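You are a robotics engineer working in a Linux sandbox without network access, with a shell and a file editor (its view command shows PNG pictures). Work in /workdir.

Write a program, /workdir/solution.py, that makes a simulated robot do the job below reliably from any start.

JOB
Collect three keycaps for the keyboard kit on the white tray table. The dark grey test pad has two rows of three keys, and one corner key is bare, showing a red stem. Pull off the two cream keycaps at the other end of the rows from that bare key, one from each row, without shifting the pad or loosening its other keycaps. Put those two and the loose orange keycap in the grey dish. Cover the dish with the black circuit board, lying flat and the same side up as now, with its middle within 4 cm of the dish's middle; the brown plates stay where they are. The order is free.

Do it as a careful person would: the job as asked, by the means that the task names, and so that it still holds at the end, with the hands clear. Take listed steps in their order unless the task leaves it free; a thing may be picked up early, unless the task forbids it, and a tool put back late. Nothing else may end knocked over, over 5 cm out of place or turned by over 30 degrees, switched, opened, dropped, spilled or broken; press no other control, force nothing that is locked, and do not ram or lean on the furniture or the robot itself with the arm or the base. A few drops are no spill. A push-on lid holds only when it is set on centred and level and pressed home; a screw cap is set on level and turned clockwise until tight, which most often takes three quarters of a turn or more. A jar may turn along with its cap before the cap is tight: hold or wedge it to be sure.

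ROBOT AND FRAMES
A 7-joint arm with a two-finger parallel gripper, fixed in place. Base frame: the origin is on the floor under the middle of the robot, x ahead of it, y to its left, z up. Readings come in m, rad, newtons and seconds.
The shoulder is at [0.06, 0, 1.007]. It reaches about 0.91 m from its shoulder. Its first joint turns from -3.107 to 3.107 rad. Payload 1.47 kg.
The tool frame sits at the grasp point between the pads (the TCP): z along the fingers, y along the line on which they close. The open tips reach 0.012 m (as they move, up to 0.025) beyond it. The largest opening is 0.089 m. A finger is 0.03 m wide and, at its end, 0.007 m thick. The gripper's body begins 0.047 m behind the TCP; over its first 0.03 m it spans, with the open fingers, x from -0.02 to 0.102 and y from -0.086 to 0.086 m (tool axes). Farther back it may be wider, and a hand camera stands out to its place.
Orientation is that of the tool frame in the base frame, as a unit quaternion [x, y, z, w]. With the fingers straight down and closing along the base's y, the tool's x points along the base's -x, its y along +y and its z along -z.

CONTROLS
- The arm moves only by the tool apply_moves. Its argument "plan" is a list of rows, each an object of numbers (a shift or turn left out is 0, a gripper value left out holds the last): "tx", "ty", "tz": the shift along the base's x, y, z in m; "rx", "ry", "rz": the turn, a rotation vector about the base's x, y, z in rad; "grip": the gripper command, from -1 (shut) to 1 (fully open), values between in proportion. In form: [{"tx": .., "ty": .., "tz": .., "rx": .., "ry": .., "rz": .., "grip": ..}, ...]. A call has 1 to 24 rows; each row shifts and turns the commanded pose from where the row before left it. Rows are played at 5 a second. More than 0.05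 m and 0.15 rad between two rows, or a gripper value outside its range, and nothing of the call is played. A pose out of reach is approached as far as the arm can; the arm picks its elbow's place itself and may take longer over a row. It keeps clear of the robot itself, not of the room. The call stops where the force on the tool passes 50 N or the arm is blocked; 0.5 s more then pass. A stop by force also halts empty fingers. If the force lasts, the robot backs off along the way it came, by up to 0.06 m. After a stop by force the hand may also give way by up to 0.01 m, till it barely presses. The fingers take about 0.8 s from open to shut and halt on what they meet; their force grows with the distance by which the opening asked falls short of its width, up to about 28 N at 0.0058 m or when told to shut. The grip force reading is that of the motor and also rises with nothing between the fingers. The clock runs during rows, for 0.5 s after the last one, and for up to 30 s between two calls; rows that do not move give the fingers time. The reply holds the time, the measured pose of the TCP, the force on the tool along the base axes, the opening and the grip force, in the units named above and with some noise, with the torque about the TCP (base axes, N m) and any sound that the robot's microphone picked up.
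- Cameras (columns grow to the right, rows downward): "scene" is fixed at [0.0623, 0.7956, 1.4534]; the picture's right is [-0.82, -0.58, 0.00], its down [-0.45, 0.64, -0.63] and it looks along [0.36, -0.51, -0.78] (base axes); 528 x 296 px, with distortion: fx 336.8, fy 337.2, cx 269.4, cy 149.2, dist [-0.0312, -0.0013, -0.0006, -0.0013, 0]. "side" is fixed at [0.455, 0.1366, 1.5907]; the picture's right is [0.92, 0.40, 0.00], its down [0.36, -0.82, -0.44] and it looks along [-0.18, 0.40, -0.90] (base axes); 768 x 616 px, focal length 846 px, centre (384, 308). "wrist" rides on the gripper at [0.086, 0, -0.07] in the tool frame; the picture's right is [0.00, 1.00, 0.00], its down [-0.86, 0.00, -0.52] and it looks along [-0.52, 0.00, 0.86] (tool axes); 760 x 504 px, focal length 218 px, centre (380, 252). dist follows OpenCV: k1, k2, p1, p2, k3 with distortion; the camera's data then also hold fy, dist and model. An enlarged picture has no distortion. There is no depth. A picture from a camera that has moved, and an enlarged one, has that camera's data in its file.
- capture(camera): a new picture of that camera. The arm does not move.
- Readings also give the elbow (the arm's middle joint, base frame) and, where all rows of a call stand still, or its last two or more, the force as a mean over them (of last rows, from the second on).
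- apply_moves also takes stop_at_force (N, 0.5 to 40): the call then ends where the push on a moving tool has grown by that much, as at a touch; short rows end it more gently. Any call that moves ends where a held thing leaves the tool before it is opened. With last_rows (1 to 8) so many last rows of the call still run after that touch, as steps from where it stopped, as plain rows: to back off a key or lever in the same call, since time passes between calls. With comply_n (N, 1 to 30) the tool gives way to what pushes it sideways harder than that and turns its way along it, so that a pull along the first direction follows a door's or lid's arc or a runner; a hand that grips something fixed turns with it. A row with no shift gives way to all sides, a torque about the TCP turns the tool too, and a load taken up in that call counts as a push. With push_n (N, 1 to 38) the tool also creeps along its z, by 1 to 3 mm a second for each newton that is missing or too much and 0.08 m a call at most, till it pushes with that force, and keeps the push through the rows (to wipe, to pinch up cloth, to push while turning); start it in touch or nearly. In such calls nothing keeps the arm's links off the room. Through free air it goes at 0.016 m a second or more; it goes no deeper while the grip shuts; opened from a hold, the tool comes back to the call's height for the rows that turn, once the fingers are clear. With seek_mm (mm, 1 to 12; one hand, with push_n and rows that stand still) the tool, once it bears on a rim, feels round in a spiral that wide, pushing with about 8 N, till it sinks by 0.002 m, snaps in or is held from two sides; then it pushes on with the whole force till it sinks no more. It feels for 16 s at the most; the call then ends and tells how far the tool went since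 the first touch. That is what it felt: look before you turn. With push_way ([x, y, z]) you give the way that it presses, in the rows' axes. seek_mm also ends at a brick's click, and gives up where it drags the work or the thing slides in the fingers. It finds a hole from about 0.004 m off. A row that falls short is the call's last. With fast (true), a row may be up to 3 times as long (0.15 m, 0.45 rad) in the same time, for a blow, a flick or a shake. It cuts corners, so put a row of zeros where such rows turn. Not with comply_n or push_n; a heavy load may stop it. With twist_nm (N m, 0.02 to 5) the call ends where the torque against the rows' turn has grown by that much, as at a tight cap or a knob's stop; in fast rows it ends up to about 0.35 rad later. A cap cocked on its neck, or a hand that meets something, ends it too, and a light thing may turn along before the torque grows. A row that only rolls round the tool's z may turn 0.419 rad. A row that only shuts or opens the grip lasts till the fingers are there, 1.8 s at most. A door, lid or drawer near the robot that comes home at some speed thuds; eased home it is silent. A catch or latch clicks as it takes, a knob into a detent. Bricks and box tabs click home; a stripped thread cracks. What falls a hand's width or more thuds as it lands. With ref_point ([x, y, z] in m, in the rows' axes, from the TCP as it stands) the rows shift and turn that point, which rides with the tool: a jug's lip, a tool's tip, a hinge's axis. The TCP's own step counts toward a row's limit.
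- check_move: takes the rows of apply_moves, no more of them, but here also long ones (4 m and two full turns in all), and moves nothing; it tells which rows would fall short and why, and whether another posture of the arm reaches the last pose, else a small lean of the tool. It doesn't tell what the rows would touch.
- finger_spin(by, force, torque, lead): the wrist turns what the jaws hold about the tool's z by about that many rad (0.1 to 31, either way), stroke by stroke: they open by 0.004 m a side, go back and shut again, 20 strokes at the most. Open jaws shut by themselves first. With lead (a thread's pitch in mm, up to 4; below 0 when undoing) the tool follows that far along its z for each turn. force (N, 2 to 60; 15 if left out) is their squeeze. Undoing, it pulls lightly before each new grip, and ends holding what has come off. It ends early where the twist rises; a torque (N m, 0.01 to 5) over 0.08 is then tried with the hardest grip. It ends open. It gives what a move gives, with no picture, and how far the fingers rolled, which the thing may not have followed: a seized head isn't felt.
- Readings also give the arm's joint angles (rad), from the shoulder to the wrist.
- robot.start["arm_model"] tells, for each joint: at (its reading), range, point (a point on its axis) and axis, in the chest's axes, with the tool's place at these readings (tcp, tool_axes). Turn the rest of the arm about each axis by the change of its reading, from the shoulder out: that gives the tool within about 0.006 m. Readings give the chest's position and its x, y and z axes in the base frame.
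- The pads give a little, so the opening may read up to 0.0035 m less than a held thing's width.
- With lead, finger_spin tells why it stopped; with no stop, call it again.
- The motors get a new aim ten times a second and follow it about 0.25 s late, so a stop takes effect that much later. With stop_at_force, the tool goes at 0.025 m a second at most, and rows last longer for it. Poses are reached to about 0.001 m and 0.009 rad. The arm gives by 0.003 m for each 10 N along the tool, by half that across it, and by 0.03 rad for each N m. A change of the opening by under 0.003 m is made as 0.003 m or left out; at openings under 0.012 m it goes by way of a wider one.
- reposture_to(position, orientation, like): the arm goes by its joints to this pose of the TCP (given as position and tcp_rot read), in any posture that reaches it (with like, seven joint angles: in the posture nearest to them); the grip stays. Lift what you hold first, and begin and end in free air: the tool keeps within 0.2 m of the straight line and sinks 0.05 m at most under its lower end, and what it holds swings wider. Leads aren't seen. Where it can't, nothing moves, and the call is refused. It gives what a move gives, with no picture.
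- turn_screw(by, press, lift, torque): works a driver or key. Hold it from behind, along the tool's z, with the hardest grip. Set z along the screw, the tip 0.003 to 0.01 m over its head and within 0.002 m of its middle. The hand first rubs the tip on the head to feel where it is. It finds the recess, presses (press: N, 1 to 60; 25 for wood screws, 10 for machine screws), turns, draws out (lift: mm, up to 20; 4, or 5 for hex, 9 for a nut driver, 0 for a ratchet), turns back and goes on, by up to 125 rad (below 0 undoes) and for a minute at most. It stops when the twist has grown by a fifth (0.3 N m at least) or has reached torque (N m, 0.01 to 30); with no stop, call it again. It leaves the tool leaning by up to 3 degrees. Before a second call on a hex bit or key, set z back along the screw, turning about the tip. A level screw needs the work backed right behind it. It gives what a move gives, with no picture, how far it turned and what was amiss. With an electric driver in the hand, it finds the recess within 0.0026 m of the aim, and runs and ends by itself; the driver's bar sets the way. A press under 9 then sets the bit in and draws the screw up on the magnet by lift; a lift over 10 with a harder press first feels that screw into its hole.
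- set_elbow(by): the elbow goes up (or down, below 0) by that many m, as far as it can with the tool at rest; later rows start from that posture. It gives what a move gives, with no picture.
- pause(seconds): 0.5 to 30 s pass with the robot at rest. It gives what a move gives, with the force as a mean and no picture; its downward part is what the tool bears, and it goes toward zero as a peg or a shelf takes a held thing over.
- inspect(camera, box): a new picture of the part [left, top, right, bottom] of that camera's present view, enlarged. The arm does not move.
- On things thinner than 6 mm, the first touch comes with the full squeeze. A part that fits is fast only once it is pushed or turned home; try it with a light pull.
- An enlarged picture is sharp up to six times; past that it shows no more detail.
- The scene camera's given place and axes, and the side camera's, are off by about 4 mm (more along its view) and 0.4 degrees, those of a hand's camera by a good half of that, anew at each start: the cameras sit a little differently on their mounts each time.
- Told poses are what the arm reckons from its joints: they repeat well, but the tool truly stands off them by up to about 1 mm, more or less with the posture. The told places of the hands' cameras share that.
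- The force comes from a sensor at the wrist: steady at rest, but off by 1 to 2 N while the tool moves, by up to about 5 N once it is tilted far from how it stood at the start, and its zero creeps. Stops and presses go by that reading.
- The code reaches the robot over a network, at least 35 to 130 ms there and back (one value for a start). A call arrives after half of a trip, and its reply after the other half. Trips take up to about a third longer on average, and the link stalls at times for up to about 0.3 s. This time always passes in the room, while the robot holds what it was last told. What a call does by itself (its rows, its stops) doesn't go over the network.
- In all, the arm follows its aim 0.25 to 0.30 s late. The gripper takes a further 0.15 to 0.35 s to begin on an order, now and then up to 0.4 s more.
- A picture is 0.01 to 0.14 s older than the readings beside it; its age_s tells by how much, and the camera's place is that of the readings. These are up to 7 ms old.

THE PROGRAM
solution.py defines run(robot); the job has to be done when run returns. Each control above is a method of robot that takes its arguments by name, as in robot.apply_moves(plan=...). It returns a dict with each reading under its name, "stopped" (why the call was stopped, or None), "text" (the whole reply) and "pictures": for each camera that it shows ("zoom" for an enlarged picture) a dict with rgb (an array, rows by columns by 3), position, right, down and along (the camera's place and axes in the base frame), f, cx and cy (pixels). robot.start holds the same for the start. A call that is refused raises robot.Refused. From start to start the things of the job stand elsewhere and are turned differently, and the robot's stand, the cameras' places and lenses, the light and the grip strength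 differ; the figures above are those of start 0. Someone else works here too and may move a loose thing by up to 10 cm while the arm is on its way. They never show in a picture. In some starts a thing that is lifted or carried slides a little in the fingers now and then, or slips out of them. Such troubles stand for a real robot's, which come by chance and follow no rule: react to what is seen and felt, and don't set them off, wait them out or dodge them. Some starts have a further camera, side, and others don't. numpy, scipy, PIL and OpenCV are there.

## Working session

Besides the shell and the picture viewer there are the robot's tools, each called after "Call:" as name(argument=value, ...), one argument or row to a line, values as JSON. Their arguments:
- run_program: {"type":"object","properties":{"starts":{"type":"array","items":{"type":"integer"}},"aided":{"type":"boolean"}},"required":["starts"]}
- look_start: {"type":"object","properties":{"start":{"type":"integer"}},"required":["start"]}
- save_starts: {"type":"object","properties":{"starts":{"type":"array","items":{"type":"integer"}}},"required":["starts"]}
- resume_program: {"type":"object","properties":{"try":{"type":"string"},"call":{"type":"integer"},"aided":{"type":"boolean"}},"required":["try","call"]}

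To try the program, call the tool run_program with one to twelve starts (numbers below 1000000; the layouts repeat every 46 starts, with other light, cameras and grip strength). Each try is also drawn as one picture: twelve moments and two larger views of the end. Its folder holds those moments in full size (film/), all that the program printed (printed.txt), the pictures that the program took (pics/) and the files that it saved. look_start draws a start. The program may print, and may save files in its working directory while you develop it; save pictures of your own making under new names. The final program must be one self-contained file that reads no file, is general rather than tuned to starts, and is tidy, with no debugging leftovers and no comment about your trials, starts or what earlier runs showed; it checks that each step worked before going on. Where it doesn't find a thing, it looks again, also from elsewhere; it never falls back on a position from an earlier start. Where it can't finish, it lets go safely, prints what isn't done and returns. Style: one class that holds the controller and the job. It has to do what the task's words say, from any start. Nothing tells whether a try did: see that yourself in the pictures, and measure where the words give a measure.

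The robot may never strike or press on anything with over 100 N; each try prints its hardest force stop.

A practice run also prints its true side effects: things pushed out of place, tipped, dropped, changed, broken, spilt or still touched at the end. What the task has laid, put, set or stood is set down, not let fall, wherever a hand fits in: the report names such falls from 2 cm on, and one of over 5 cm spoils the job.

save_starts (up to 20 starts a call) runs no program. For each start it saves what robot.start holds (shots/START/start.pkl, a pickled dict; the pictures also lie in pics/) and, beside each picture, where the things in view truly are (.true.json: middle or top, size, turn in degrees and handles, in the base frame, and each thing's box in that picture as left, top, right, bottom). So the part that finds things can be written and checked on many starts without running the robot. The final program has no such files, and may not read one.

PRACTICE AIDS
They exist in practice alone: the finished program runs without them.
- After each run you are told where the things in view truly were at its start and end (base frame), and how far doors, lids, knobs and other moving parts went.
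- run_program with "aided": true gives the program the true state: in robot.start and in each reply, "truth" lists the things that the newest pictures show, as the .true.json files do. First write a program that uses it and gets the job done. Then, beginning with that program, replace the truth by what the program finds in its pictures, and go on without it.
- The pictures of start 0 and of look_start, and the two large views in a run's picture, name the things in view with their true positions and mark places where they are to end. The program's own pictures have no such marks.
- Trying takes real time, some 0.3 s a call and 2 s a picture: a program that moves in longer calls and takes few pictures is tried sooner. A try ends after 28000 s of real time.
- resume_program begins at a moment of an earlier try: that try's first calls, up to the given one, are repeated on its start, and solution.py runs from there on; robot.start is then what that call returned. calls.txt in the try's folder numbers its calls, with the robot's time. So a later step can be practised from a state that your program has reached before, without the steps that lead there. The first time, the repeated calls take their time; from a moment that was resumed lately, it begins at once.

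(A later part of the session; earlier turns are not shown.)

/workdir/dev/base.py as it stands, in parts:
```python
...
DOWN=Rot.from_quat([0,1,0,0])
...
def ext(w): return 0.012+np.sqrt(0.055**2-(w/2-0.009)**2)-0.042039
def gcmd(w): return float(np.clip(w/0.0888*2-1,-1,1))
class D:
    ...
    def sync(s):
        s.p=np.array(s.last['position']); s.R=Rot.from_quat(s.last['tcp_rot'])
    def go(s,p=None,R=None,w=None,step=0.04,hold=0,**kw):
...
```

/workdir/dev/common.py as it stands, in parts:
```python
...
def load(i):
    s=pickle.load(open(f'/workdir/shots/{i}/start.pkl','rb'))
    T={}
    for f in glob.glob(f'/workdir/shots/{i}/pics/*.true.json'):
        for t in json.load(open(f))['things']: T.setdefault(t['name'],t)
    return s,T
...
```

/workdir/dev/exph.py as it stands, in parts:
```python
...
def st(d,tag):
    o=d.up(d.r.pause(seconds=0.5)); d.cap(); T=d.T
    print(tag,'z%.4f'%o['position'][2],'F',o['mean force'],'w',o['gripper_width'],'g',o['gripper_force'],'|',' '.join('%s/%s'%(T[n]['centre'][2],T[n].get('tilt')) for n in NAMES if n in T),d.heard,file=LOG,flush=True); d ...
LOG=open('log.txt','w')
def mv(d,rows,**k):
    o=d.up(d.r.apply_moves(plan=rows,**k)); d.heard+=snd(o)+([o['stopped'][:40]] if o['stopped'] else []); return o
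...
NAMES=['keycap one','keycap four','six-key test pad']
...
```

Call:
resume_program(
  try="012_start2",
  call=39,
  aided=true,
)

```text
start 2: the program ran to its end; ended at 203 s after 145 calls; force stops 0; side effects: none; picture: runs/021_start2/film.png
truly, at the start (base frame, m): keycap four middle [0.501, 0.415, 0.765], turned 0.0 degrees; test dish top [0.405, 0.5, 0.744], turned -90.0 degrees; keycap one middle [0.501, 0.434, 0.765], turned 0.0 degrees; orange keycap middle [0.409, 0.385, 0.744], turned -156.0 degrees; black circuit board middle [0.287, 0.518, 0.747], turned -90.0 degrees; grey test dish middle [0.405, 0.5, 0.749], turned -90.0 degrees; six-key test pad middle [0.52, 0.45, 0.751], turned 0.0 degrees; keycap five middle [0.52, 0.415, 0.765], turned 0.0 degrees; keycap two middle [0.52, 0.434, 0.765], turned 0.0 degrees; test key six middle [0.539, 0.415, 0.762], slid to -0.0 (shut 0.0, open 0.004); keycap three middle [0.539, 0.434, 0.765], turned 0.0 degrees; brown stepped plate middle [0.286, 0.516, 0.744], turned -90.0 degrees; brown stepped plate middle [0.286, 0.516, 0.741], turned -90.0 degrees; six-key test pad cord middle [0.53, 0.535, 0.766]; six-key test pad plug middle [0.52, 0.6, 0.761], turned 0.0 degrees; flat pin box middle [0.656, 0.418, 0.703], turned -110.0 degrees
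truly, at the end (base frame, m): keycap four middle [0.338, 0.4, 0.744], turned 15.0 degrees; test dish top [0.405, 0.501, 0.744], turned -90.0 degrees; keycap one middle [0.399, 0.529, 0.748], turned -3.0 degrees; orange keycap middle [0.409, 0.385, 0.744], turned -156.0 degrees; black circuit board middle [0.287, 0.518, 0.747], turned -90.0 degrees; grey test dish middle [0.405, 0.501, 0.749], turned -90.0 degrees; six-key test pad middle [0.521, 0.448, 0.751], turned 0.0 degrees; keycap two middle [0.521, 0.432, 0.765], turned 0.0 degrees; keycap three middle [0.54, 0.432, 0.765], turned 0.0 degrees; keycap five middle [0.521, 0.413, 0.765], turned 0.0 degrees; test key one middle [0.502, 0.432, 0.762], slid to -0.0 (shut 0.0, open 0.004); test key six middle [0.54, 0.413, 0.762], slid to -0.0 (shut 0.0, open 0.004); test key four middle [0.502, 0.413, 0.762], slid to -0.0 (shut 0.0, open 0.004); six-key test pad cord middle [0.53, 0.534, 0.766]; six-key test pad plug middle [0.52, 0.598, 0.761], turned 0.0 degrees; white eraser middle [0.65, 0.481, 0.706], turned -90.0 degrees
truly, parts that move: test key six slides from 0 (shut) to 4 (open) mm: -0 at the start, -0 to -0 on the way, -0 at the end; test key one slides from 0 (shut) to 4 (open) mm: -0 at the start, -0 to -0 on the way, -0 at the end; test key four slides from 0 (shut) to 4 (open) mm: -0 at the start, -0 to -0 on the way, -0 at the end
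```

```bash
cd /workdir; r=$(ls -d runs/* | tail -1); cat $r/log.txt
```

```text
--- theta 29 grip 0
hover err [ 0.0005 -0.0006  0.0001] z0.7938 F [-0.12, 0.45, 0.14] w 0.0216 g 0.1 | 0.765/0 0.765/0 0.751/0 []
touch s=0.0044 smax=0.0037 z0.7861 F [0.16, 0.37, 0.41] w 0.0216 g 0.0 | 0.765/0 0.765/0 0.751/0 ['stopped in row 21: the force on the tool']
grip z0.7871 F [1.25, 0.07, 2.3] w 0.0 g 22.0 | 0.761/0 0.765/0 0.751/0 ['click']
 up z0.7879 F [0.27, 0.28, 0.71] w 0.0 g 22.8 | 0.762/0 0.765/0 0.751/0 ['stopped in row 1: the held thing left th']
 up z0.7891 F [0.08, 0.24, 0.71] w 0.0 g 23.1 | 0.763/0 0.765/0 0.751/0 []
 up z0.7903 F [0.16, 0.36, 0.31] w 0.0 g 22.9 | 0.765/0 0.765/0 0.751/0 []
 up z0.7922 F [0.24, 0.44, 0.11] w 0.0 g 22.2 | 0.765/0 0.765/0 0.751/0 []
 up z0.7932 F [0.2, 0.3, 0.19] w 0.0 g 22.3 | 0.765/0 0.765/0 0.751/0 []
there z0.7750 F [0.1, 0.69, 0.33] w 0.0 g 22.4 | 0.765/0 0.765/0 0.751/0 []
dropped z0.8250 F [0.16, 0.66, -0.02] w 0.0281 g 0.0 | 0.765/0 0.765/0 0.751/0 []
--- theta 12 grip 0
hover err [-0.0005  0.0001  0.0002] z0.7980 F [0.11, -0.04, -0.15] w 0.0221 g 0.0 | 0.765/0 0.765/0 0.751/0 []
touch s=0.0057 smax=0.0095 z0.7883 F [-0.35, 0.03, 0.67] w 0.0221 g 0.0 | 0.765/0 0.765/0 0.751/0 ['click', 'stopped in row 16: the force on the tool']
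grip z0.7884 F [-0.92, -0.06, 0.74] w 0.0161 g 27.4 | 0.765/1 0.765/0 0.751/0 []
 up z0.7892 F [-0.49, -0.05, -0.68] w 0.0156 g 28.5 | 0.765/2 0.765/0 0.751/0 []
 up z0.7905 F [0.11, 0.03, -1.75] w 0.0156 g 28.0 | 0.767/2 0.767/1 0.752/1 []
 up z0.7921 F [-0.18, 0.34, -2.23] w 0.0156 g 27.6 | 0.768/2 0.768/2 0.753/2 []
 up z0.7935 F [0.06, -0.14, -2.25] w 0.0151 g 28.3 | 0.769/4 0.768/2 0.754/2 ['click']
 up z0.7950 F [-0.02, 0.28, -1.85] w 0.0151 g 28.1 | 0.77/4 0.77/3 0.755/3 ['pop']
there z0.7777 F [0.11, 0.35, -0.39] w 0.0144 g 27.9 | 0.752/9 0.765/0 0.751/0 []
dropped z0.8276 F [0.54, 0.39, -0.39] w 0.0276 g 0.1 | 0.748/0 0.765/0 0.751/0 []
--- theta 24 grip 0
hover err [-0.0009  0.0001 -0.0003] z0.7951 F [0.45, 0.53, 0.67] w 0.0221 g 0.3 | 0.765/0 0.765/0 0.751/0 []
touch s=-0.0031 smax=0.0055 z0.7947 F [0.09, 1.02, 1.91] w 0.0221 g 0.4 | 0.765/0 0.765/0 0.751/0 ['stopped in row 5: the force on the tool ']
grip z0.8005 F [-0.32, 1.48, 9.52] w 0.0017 g 23.7 | 0.765/0 0.765/0 0.751/0 []
 up z0.8005 F [0.06, 1.8, 8.09] w 0.0017 g 23.8 | 0.765/0 0.765/0 0.751/0 []
 up z0.8005 F [0.6, 2.19, 6.54] w 0.0017 g 23.8 | 0.765/0 0.765/0 0.751/0 []
 up z0.8006 F [0.77, 2.26, 3.8] w 0.0017 g 23.7 | 0.765/0 0.765/0 0.751/0 []
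 up z0.8011 F [0.22, 1.4, 3.0] w 0.0012 g 23.5 | 0.765/0 0.765/0 0.751/0 []
 up z0.8016 F [0.0, 0.76, 0.34] w 0.0012 g 23.8 | 0.765/0 0.765/0 0.751/0 []
there z0.7833 F [0.16, 0.17, 0.17] w 0.0012 g 23.5 | 0.765/0 0.765/0 0.751/0 []
dropped z0.8331 F [-0.27, 0.21, 0.03] w 0.0281 g 0.1 | 0.765/0 0.765/0 0.751/0 []
--- theta 17 grip 0.011
hover err [0.     0.0004 0.    ] z0.7971 F [0.16, 0.37, -0.04] w 0.0221 g 0.0 | 0.765/0 0.765/0 0.751/0 []
touch s=0.0070 smax=0.0079 z0.7867 F [0.3, 0.79, 0.67] w 0.0221 g 0.0 | 0.762/0 0.765/0 0.751/0 ['click', 'stopped in row 21: the force on the tool']
grip z0.7880 F [0.27, -0.67, 2.28] w 0.0113 g 1.3 | 0.761/0 0.765/0 0.751/0 []
 up z0.7882 F [0.2, -0.02, 0.56] w 0.0108 g 0.2 | 0.761/0 0.765/0 0.751/0 []
 up z0.7892 F [0.03, -0.05, 0.19] w 0.0108 g 0.4 | 0.762/0 0.765/0 0.751/0 []
 up z0.7914 F [0.32, 0.14, 0.17] w 0.0108 g 0.4 | 0.765/0 0.765/0 0.751/0 []
 up z0.7923 F [0.38, 0.11, -0.16] w 0.0108 g 0.1 | 0.765/0 0.765/0 0.751/0 []
 up z0.7933 F [0.5, -0.03, -0.47] w 0.0108 g 0.0 | 0.765/0 0.765/0 0.751/0 []
there z0.7763 F [0.25, 0.19, 0.07] w 0.0108 g 0.1 | 0.765/0 0.765/0 0.751/0 []
dropped z0.8261 F [0.33, 0.14, -0.02] w 0.0281 g 0.1 | 0.765/0 0.765/0 0.751/0 []
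```

```bash
cd /workdir; cat >> dev/exph.py <<'EOF'
def turn_about(d,pt,turn,shift,n):
    R=Rot.from_quat(d.last['tcp_rot']); arm=np.array(pt)-d.last['position']; rows=[]
    for i in range(n):
        t=np.array(turn)/n; a2=Rot.from_rotvec(t).apply(arm); rows.append(dict(zip(['tx','ty','tz','rx','ry','rz'],map(float,np.r_[arm-a2+np.array(shift)/n,t])))); arm=a2
    return mv(d,rows)
def trial2(d,top,side,th,names,drop,grip=0.011,w=0.0215,off=0.0,pre=0.0006,rock=5):
    NAMES[:2]=names; print('--- theta',th,'grip',grip,'off',off,'pre',pre,file=LOG)
    th=np.radians(th); R=Rot.from_rotvec([-side*th,0,0])*DOWN
    dd=R.apply([0,0,1]); c=np.array([0,side*np.cos(th),-np.sin(th)])
    cin=-0.00715*np.cos(th); cout=0.009*np.cos(th)+0.009*np.sin(th); mid=(cin+cout)/2+off
    smax=(0.0135-(mid+w/2+0.007)*np.sin(th))/np.cos(th)
    P=lambda s: np.array(top)+[-0.007,0,0]+mid*c+(s-ext(w))*dd
    d.sync(); d.go(P(-0.02),R,w,step=0.01,hold=2); d.sync(); d.go(P(-0.002),R,step=0.004,hold=2); d.sync(); d.go(P(-0.002),R,hold=1)
    mv(d,[dict(zip(['tx','ty','tz'],map(float,dd*(smax+0.005)/24)))]*24,stop_at_force=2.0); e=np.array(d.last['position'])-P(0); st(d,'touch s=%.4f smax=%.4f c=%.4f'%(e@dd,smax,e@c))
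    mv(d,[dict(zip(['tx','ty','tz'],map(float,dd*pre)))]); st(d,'pre')
    mv(d,[{'grip':gcmd(grip)},{'tx':0.}]); st(d,'grip')
    corner=np.array(d.last['position'])+ext(0.018)*dd+0.016*c
    for i in range(2): turn_about(d,corner,[-side*np.radians(rock/2),0,0],[0,0,0],2); st(d,' rock')
    turn_about(d,np.array(top)-[0,0,0.003],[side*np.radians(rock),0,0],[0,0,0.002],3); st(d,' back')
    for i in range(2):
        mv(d,[{'tz':0.0015}]*2); st(d,' up')
    d.sync(); d.go(d.p+[0,0,0.012]); d.go(d.p+[drop[0]-top[0],drop[1]-top[1],0]); d.go(d.p+[0,0,-0.03],step=0.01); st(d,'there'); mv(d,[{'grip':gcmd(0.028)},{'tx':0.}]); d.go(d.p+[0,0,0.05])
    d.go(np.array(top)+[0,0,0.06],DOWN)
EOF
cat > dev/exp1.py <<'EOF'
def run(robot):
    d=D(robot); d.heard=[]
    d.last=d.r.pause(seconds=0.5); top=np.array([0.50185,0.4156,0.770]); P=0.01905
    trial2(d,top,-1,24.5,['keycap four','keycap one'],(0.40,0.50))
    trial2(d,top+[0,P,0],1,14,['keycap one','keycap two'],(0.40,0.525),off=0.0005)
    trial2(d,top+[P,P,0],1,24.5,['keycap two','keycap five'],(0.36,0.40))
    trial2(d,top+[P,0,0],-1,14,['keycap five','keycap three'],(0.33,0.40),off=0.0005)
EOF
cat dev/base.py dev/exph.py dev/exp1.py > solution.py
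```

```text
(no output)
```

Call:
resume_program(
  try="012_start2",
  call=39,
  aided=true,
)

```text
start 2: the program ran to its end; ended at 211 s after 141 calls; force stops 0; side effects: keycap tipped; keycap was pushed out of place; keycap was pushed out of place; keycap came off; keycap came off; picture: runs/022_start2/film.png
truly, at the start (base frame, m): keycap four middle [0.501, 0.415, 0.765], turned 0.0 degrees; test dish top [0.405, 0.5, 0.744], turned -90.0 degrees; keycap one middle [0.501, 0.434, 0.765], turned 0.0 degrees; orange keycap middle [0.409, 0.385, 0.744], turned -156.0 degrees; black circuit board middle [0.287, 0.518, 0.747], turned -90.0 degrees; grey test dish middle [0.405, 0.5, 0.749], turned -90.0 degrees; six-key test pad middle [0.52, 0.45, 0.751], turned 0.0 degrees; keycap five middle [0.52, 0.415, 0.765], turned 0.0 degrees; keycap two middle [0.52, 0.434, 0.765], turned 0.0 degrees; test key six middle [0.539, 0.415, 0.762], slid to -0.0 (shut 0.0, open 0.004); keycap three middle [0.539, 0.434, 0.765], turned 0.0 degrees; brown stepped plate middle [0.286, 0.516, 0.744], turned -90.0 degrees; brown stepped plate middle [0.286, 0.516, 0.741], turned -90.0 degrees; six-key test pad cord middle [0.53, 0.535, 0.766]; six-key test pad plug middle [0.52, 0.6, 0.761], turned 0.0 degrees; flat pin box middle [0.656, 0.418, 0.703], turned -110.0 degrees
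truly, at the end (base frame, m): keycap four middle [0.399, 0.501, 0.748], turned -1.0 degrees; test dish top [0.405, 0.503, 0.744], turned -90.0 degrees; keycap one middle [0.398, 0.531, 0.748], turned -6.0 degrees; orange keycap middle [0.409, 0.385, 0.744], turned -156.0 degrees; black circuit board middle [0.287, 0.518, 0.747], turned -90.0 degrees; grey test dish middle [0.405, 0.503, 0.749], turned -90.0 degrees; six-key test pad middle [0.519, 0.448, 0.751], turned -1.0 degrees; keycap three middle [0.538, 0.432, 0.765], turned -1.0 degrees; test key five middle [0.519, 0.413, 0.762], slid to -0.0 (shut 0.0, open 0.004); test key two middle [0.519, 0.432, 0.762], slid to -0.0 (shut 0.0, open 0.004); test key six middle [0.538, 0.413, 0.762], slid to -0.0 (shut 0.0, open 0.004); test key four middle [0.5, 0.413, 0.762], slid to -0.0 (shut 0.0, open 0.004); test key one middle [0.5, 0.432, 0.762], slid to -0.0 (shut 0.0, open 0.004); six-key test pad cord middle [0.53, 0.534, 0.766]; flat pin box middle [0.656, 0.418, 0.703], turned -110.0 degrees; white eraser middle [0.65, 0.481, 0.706], turned -90.0 degrees
truly, parts that move: test key six slides from 0 (shut) to 4 (open) mm: -0 at the start, -0 to -0 on the way, -0 at the end; test key four slides from 0 (shut) to 4 (open) mm: -0 at the start, -0 to -0 on the way, -0 at the end; test key one slides from 0 (shut) to 4 (open) mm: -0 at the start, -0 to -0 on the way, -0 at the end; test key five slides from 0 (shut) to 4 (open) mm: -0 at the start, -0 to -0 on the way, -0 at the end; test key two slides from 0 (shut) to 4 (open) mm: -0 at the start, -0 to -0 on the way, -0 at the end
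```

```bash
cd /workdir; r=$(ls -d runs/* | tail -1); cat $r/log.txt
```

```text
--- theta 24.5 grip 0.011 off 0.0 pre 0.0006
touch s=0.0061 smax=0.0055 c=-0.0004 z0.7862 F [0.4, 0.67, 0.6] w 0.0216 g 0.3 | 0.765/0 0.764/0 0.751/0 ['stopped in row 21: the force on the tool']
pre z0.7863 F [0.36, 0.51, 0.63] w 0.0216 g 0.0 | 0.765/0 0.764/0 0.751/0 []
grip z0.7853 F [0.3, 0.25, 0.84] w 0.018 g 18.0 | 0.765/1 0.763/0 0.751/0 ['click']
 rock z0.7859 F [0.34, 0.47, 0.97] w 0.018 g 17.8 | 0.766/3 0.765/0 0.751/0 ['pop']
 rock z0.7860 F [0.16, 1.1, 0.07] w 0.018 g 18.0 | 0.767/5 0.765/0 0.751/0 []
 back z0.7890 F [0.25, 0.15, -0.19] w 0.018 g 17.4 | 0.769/0 0.765/0 0.751/0 []
 up z0.7921 F [0.12, 0.5, -0.34] w 0.018 g 18.4 | 0.772/0 0.765/0 0.751/0 []
 up z0.7946 F [0.12, 0.43, -0.01] w 0.018 g 18.0 | 0.775/0 0.765/0 0.751/0 []
there z0.7772 F [0.21, 0.41, 0.0] w 0.018 g 17.7 | 0.757/0 0.765/0 0.751/0 []
--- theta 14 grip 0.011 off 0.0005 pre 0.0006
touch s=0.0091 smax=0.0089 c=0.0011 z0.7845 F [0.0, 0.05, 0.19] w 0.0211 g 0.1 | 0.765/0 0.765/0 0.751/0 ['stopped in row 21: the force on the tool']
pre z0.7845 F [0.0, 0.18, 0.04] w 0.0211 g 0.0 | 0.765/0 0.765/0 0.751/0 []
grip z0.7842 F [0.21, -0.57, 0.1] w 0.0175 g 17.3 | 0.765/0 0.765/0 0.751/0 []
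 rock z0.7848 F [-0.17, 0.22, 0.22] w 0.0175 g 16.6 | 0.765/1 0.765/0 0.751/0 []
 rock z0.7852 F [0.01, -0.23, 0.29] w 0.0175 g 16.3 | 0.766/2 0.765/0 0.751/0 ['pop']
 back z0.7875 F [0.4, -0.14, 0.06] w 0.0175 g 16.3 | 0.768/2 0.765/0 0.751/0 []
 up z0.7906 F [-0.15, 0.46, 0.07] w 0.0175 g 16.3 | 0.771/2 0.765/0 0.751/0 []
 up z0.7937 F [0.3, 0.21, -0.64] w 0.0175 g 16.0 | 0.774/2 0.765/0 0.751/0 []
there z0.7753 F [-0.16, 0.16, -0.5] w 0.0175 g 16.5 | 0.756/2 0.765/0 0.751/0 []
--- theta 24.5 grip 0.011 off 0.0 pre 0.0006
touch s=0.0064 smax=0.0055 c=-0.0006 z0.7860 F [0.21, 0.71, 0.04] w 0.0221 g 0.3 | 0.765/0 0.764/0 0.751/0 ['stopped in row 24: the force on the tool']
pre z0.7859 F [-0.03, 0.21, 2.08] w 0.0221 g 0.1 | 0.765/0 0.764/0 0.751/0 []
grip z0.7854 F [-1.05, -0.27, 0.62] w 0.018 g 17.0 | 0.765/1 0.763/0 0.751/0 ['click, click']
 rock z0.7861 F [0.19, 1.29, 0.47] w 0.018 g 16.3 | 0.767/3 0.765/0 0.751/0 ['pop']
 rock z0.7852 F [0.8, -0.06, 0.79] w 0.018 g 16.5 | 0.766/4 0.764/0 0.751/0 []
 back z0.7883 F [0.52, 0.1, 0.36] w 0.018 g 16.6 | 0.768/1 0.765/0 0.751/0 []
 up z0.7908 F [0.15, -0.18, -0.02] w 0.018 g 16.6 | 0.771/1 0.765/0 0.751/0 []
 up z0.7941 F [0.01, 0.13, 0.19] w 0.018 g 16.0 | 0.774/1 0.765/0 0.751/0 []
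there z0.7762 F [-0.1, 0.38, 0.17] w 0.018 g 16.6 | 0.756/1 0.765/0 0.751/0 []
--- theta 14 grip 0.011 off 0.0005 pre 0.0006
touch s=0.0092 smax=0.0089 c=0.0010 z0.7845 F [-0.54, -0.07, 0.7] w 0.0211 g 0.0 | 0.765/0 0.765/0 0.751/0 ['stopped in row 22: the force on the tool']
pre z0.7843 F [-0.61, 0.21, 1.95] w 0.0211 g 0.2 | 0.765/0 0.765/0 0.751/0 []
grip z0.7842 F [0.12, 0.52, 0.81] w 0.0175 g 16.9 | 0.765/0 0.765/0 0.751/0 []
 rock z0.7844 F [0.25, 0.02, 0.86] w 0.0175 g 16.4 | 0.766/3 0.765/0 0.751/0 ['pop']
 rock z0.7847 F [-0.2, 1.33, 0.38] w 0.0175 g 16.8 | 0.766/5 0.765/0 0.751/0 []
 back z0.7873 F [0.07, 0.32, -0.16] w 0.0175 g 16.5 | 0.769/0 0.765/0 0.751/0 []
 up z0.7909 F [0.0, 0.48, -0.19] w 0.0175 g 16.4 | 0.772/0 0.765/0 0.751/0 []
 up z0.7933 F [0.18, 0.3, -0.14] w 0.0175 g 16.4 | 0.774/0 0.765/0 0.751/0 []
there z0.7761 F [0.12, -0.1, 0.29] w 0.0175 g 16.5 | 0.758/1 0.765/0 0.751/0 []
```

```bash
cd /workdir; cat dev/common.py dev/dat.py; python3 - <<'EOF'
import sys; sys.path.insert(0,'dev')
from common import *
import numpy as np, glob, json
def Rz(a): a=np.radians(a); return np.array([[np.cos(a),-np.sin(a)],[np.sin(a),np.cos(a)]])
for i in range(46):
    T={}
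    for f in glob.glob(f'shots/{i}/pics/*.true.json'):
        for t in json.load(open(f))['things']: T[t['name']]=t
    p=T['six-key test pad']; R=Rz(p['yaw']); c=np.array(p['centre'][:2])+R@[0,-0.0255]
    loc=lambda n,k='centre': (np.round((np.array(T[n][k][:2])-c)@R*1000).astype(int).tolist() if n in T else None)
    s=np.array([0.06,0])
    print(i,'pad',p['centre'][:2],int(p['yaw']),'r%.2f'%np.linalg.norm(c-s),'plug',loc('six-key test pad plug'),T.get('six-key test pad cord',{}).get('top_z'),'dish',loc('grey test dish'),'or',loc('orange keycap'),'board',loc('black circuit board'))
EOF
```

```text
import json,pickle,glob,os,numpy as np,cv2
def load(i):
    s=pickle.load(open(f'/workdir/shots/{i}/start.pkl','rb'))
    T={}
    for f in glob.glob(f'/workdir/shots/{i}/pics/*.true.json'):
        for t in json.load(open(f))['things']: T.setdefault(t['name'],t)
    return s,T
def project(c,P):
    P=np.atleast_2d(P)-np.array(c['position']); z=P@np.array(c['along']); x=P@np.array(c['right'])/z; y=P@np.array(c['down'])/z
    if 'dist' in c:
        k1,k2,p1,p2,k3=c['dist']; r=x*x+y*y; g=1+k1*r+k2*r*r+k3*r**3
        x,y=x*g+2*p1*x*y+p2*(r+2*x*x), y*g+p1*(r+2*y*y)+2*p2*x*y
    return np.stack([c['f']*x+c['cx'],c.get('fy',c['f'])*y+c['cy']],1),z
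def ortho(c,x0,x1,y0,y1,z,res):
    xs=np.arange(x0,x1,res); ys=np.arange(y1,y0,-res); X,Y=np.meshgrid(xs,ys)
    uv,d=project(c,np.stack([X.ravel(),Y.ravel(),np.full(X.size,z)],1)); uv[d<0.01]=-10
    m=uv.reshape(*X.shape,2).astype(np.float32)
    return cv2.remap(c['rgb'],m[...,0]-.5,m[...,1]-.5,cv2.INTER_CUBIC)
def pic(path):
    c=json.load(open(path+'.json')); c={k:(np.array(v) if isinstance(v,list) else v) for k,v in c.items()}
    c['rgb']=cv2.imread(path+'.png')[:,:,::-1].copy(); return c
import pickle,glob,numpy as np,cv2
def runs():
    return ['runs/009_start0']+sorted(glob.glob('runs/010_start*'))
def data(r): return pickle.load(open('/workdir/'+r+'/data.pkl','rb'))
def sheet(ims,cols,w,out,labels=None):
    o=[]
    for i,im in enumerate(ims):
        if im.ndim==2: im=np.dstack([im]*3)
        im=np.ascontiguousarray(np.clip(im,0,255).astype(np.uint8)[:,:,::-1]); s=w/im.shape[1]
        im=cv2.resize(im,(w,int(round(im.shape[0]*s))),interpolation=cv2.INTER_AREA if s<1 else cv2.INTER_CUBIC)
        if labels: cv2.putText(im,str(labels[i]),(3,14),0,.5,(0,255,255),1)
        o.append(im)
    H=max(i.shape[0] for i in o); o=[np.pad(i,((0,H-i.shape[0]),(0,0),(0,0))) for i in o]
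    while len(o)%cols: o.append(np.zeros_like(o[0]))
    cv2.imwrite(out,np.vstack([np.hstack(o[j:j+cols]) for j in range(0,len(o),cols)]))
0 pad [0.505, 0.482] -78 r0.64 plug None None dish [-44, -76] or [74, -150] board [-81, -181]
1 pad [0.47, 0.5] 0 r0.63 plug [0, 176] 0.789 dish [-109, 153] or [-132, -6] board [-233, 93]
2 pad [0.52, 0.45] 0 r0.63 plug [0, 176] 0.789 dish [-115, 76] or [-111, -39] board [-233, 94]
3 pad [0.57, 0.5] 0 r0.70 plug None None dish [-115, 76] or [-77, -32] board [-233, 93]
4 pad [0.57, 0.45] 0 r0.66 plug None None dish [-115, 76] or [-97, -49] board [-233, 94]
5 pad [0.47, 0.45] 0 r0.59 plug None None dish [-115, 76] or [-98, -54] board [-233, 94]
6 pad [0.47, 0.45] 0 r0.59 plug [0, 176] 0.789 dish [-115, 76] or [-56, -56] board [-233, 94]
7 pad [0.58, 0.421] -90 r0.65 plug None None dish [-79, -99] or [28, -75] board [-97, -217]
8 pad [0.474, 0.433] 85 r0.62 plug None None dish [56, 150] or [-72, 170] board [64, 269]
9 pad [0.52, 0.45] 0 r0.63 plug None 0.789 dish [-115, 76] or [-115, -20] board [-233, 94]
10 pad [0.476, 0.445] 100 r0.63 plug None 0.772 dish [75, 135] or [-11, 137] board [113, 248]
11 pad [0.57, 0.45] 0 r0.66 plug None None dish [-115, 76] or [-184, -46] board [-233, 94]
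12 pad [0.57, 0.45] 0 r0.66 plug [0, 176] 0.789 dish [-115, 76] or [-176, -28] board [-233, 94]
13 pad [0.47, 0.45] 0 r0.59 plug [0, 176] 0.789 dish [-115, 76] or [-161, -34] board [-233, 94]
14 pad [0.47, 0.45] 0 r0.59 plug None 0.789 dish [-98, 157] or [-100, -49] board [-234, 94]
15 pad [0.52, 0.5] 0 r0.66 plug [0, 176] 0.789 dish [-115, 76] or [-157, -56] board [-233, 93]
16 pad [0.52, 0.45] 0 r0.63 plug None None dish [-112, 152] or [-108, -37] board [-233, 94]
17 pad [0.47, 0.45] 0 r0.59 plug [0, 176] 0.789 dish [-115, 76] or [-107, -11] board [-233, 94]
18 pad [0.52, 0.45] 0 r0.63 plug None None dish [-115, 76] or [-118, -38] board [-233, 94]
19 pad [0.52, 0.45] 0 r0.63 plug None None dish [-115, 76] or [-162, -35] board [-233, 94]
20 pad [0.52, 0.5] 0 r0.66 plug None None dish [-115, 76] or [-175, -53] board [-233, 93]
21 pad [0.57, 0.45] 0 r0.66 plug [0, 176] 0.789 dish [-115, 76] or [-94, -21] board [-233, 94]
22 pad [0.47, 0.5] 0 r0.63 plug None None dish [-115, 76] or [-99, -49] board [-234, 93]
23 pad [0.52, 0.45] 0 r0.63 plug None None dish [-115, 76] or [-122, -7] board [-233, 94]
24 pad [0.57, 0.45] 0 r0.66 plug None None dish [-123, 103] or [-110, -24] board [-233, 94]
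25 pad [0.57, 0.45] 0 r0.66 plug None None dish [-115, 76] or [-121, -35] board [-233, 94]
26 pad [0.57, 0.5] 0 r0.70 plug None None dish [-126, 126] or [-105, -14] board [-233, 93]
27 pad [0.52, 0.45] 0 r0.63 plug None None dish [-115, 76] or [-83, -19] board [-233, 94]
28 pad [0.533, 0.478] 89 r0.69 plug None 0.772 dish [20, 155] or [-83, 100] board [36, 273]
29 pad [0.52, 0.45] 0 r0.63 plug [0, 176] 0.789 dish [-123, 140] or [-119, -6] board [-233, 94]
30 pad [0.57, 0.45] 0 r0.66 plug None None dish [-115, 76] or [-72, -54] board [-234, 94]
31 pad [0.57, 0.45] 0 r0.66 plug None None dish [-116, 90] or [-145, -51] board [-233, 94]
32 pad [0.47, 0.5] 0 r0.63 plug None None dish [-115, 76] or [-90, -22] board [-233, 93]
33 pad [0.42, 0.55] 0 r0.64 plug None 0.789 dish [-115, 75] or [-103, -18] board [-233, 93]
34 pad [0.525, 0.423] -10 r0.61 plug None 0.776 dish [-120, 148] or [-166, -30] board [-252, 78]
35 pad [0.52, 0.45] 0 r0.63 plug None None dish [-100, 156] or [-84, -37] board [-233, 94]
36 pad [0.52, 0.45] 0 r0.63 plug None None dish [-115, 76] or [-111, -50] board [-233, 94]
37 pad [0.32, 0.45] 0 r0.50 plug None None dish [-115, 76] or [-111, -8] board [-233, 94]
38 pad [0.47, 0.45] 0 r0.59 plug None None dish [-115, 76] or [-91, -18] board [-233, 94]
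39 pad [0.52, 0.45] 0 r0.63 plug [0, 176] 0.789 dish [-115, 76] or [-125, -37] board [-234, 94]
40 pad [0.52, 0.5] 0 r0.66 plug None 0.789 dish [-115, 76] or [-181, -32] board [-233, 93]
41 pad [0.475, 0.482] 101 r0.66 plug None None dish [41, 142] or [-75, 214] board [81, 253]
42 pad [0.57, 0.45] 0 r0.66 plug None None dish [-115, 76] or [-129, -53] board [-233, 94]
43 pad [0.52, 0.45] 0 r0.63 plug None None dish [-111, 130] or [-146, -47] board [-234, 94]
44 pad [0.52, 0.45] 0 r0.63 plug None None dish [-115, 76] or [-166, -11] board [-233, 94]
45 pad [0.58, 0.427] 1 r0.66 plug None 0.773 dish [-124, 101] or [-101, -33] board [-241, 121]
```

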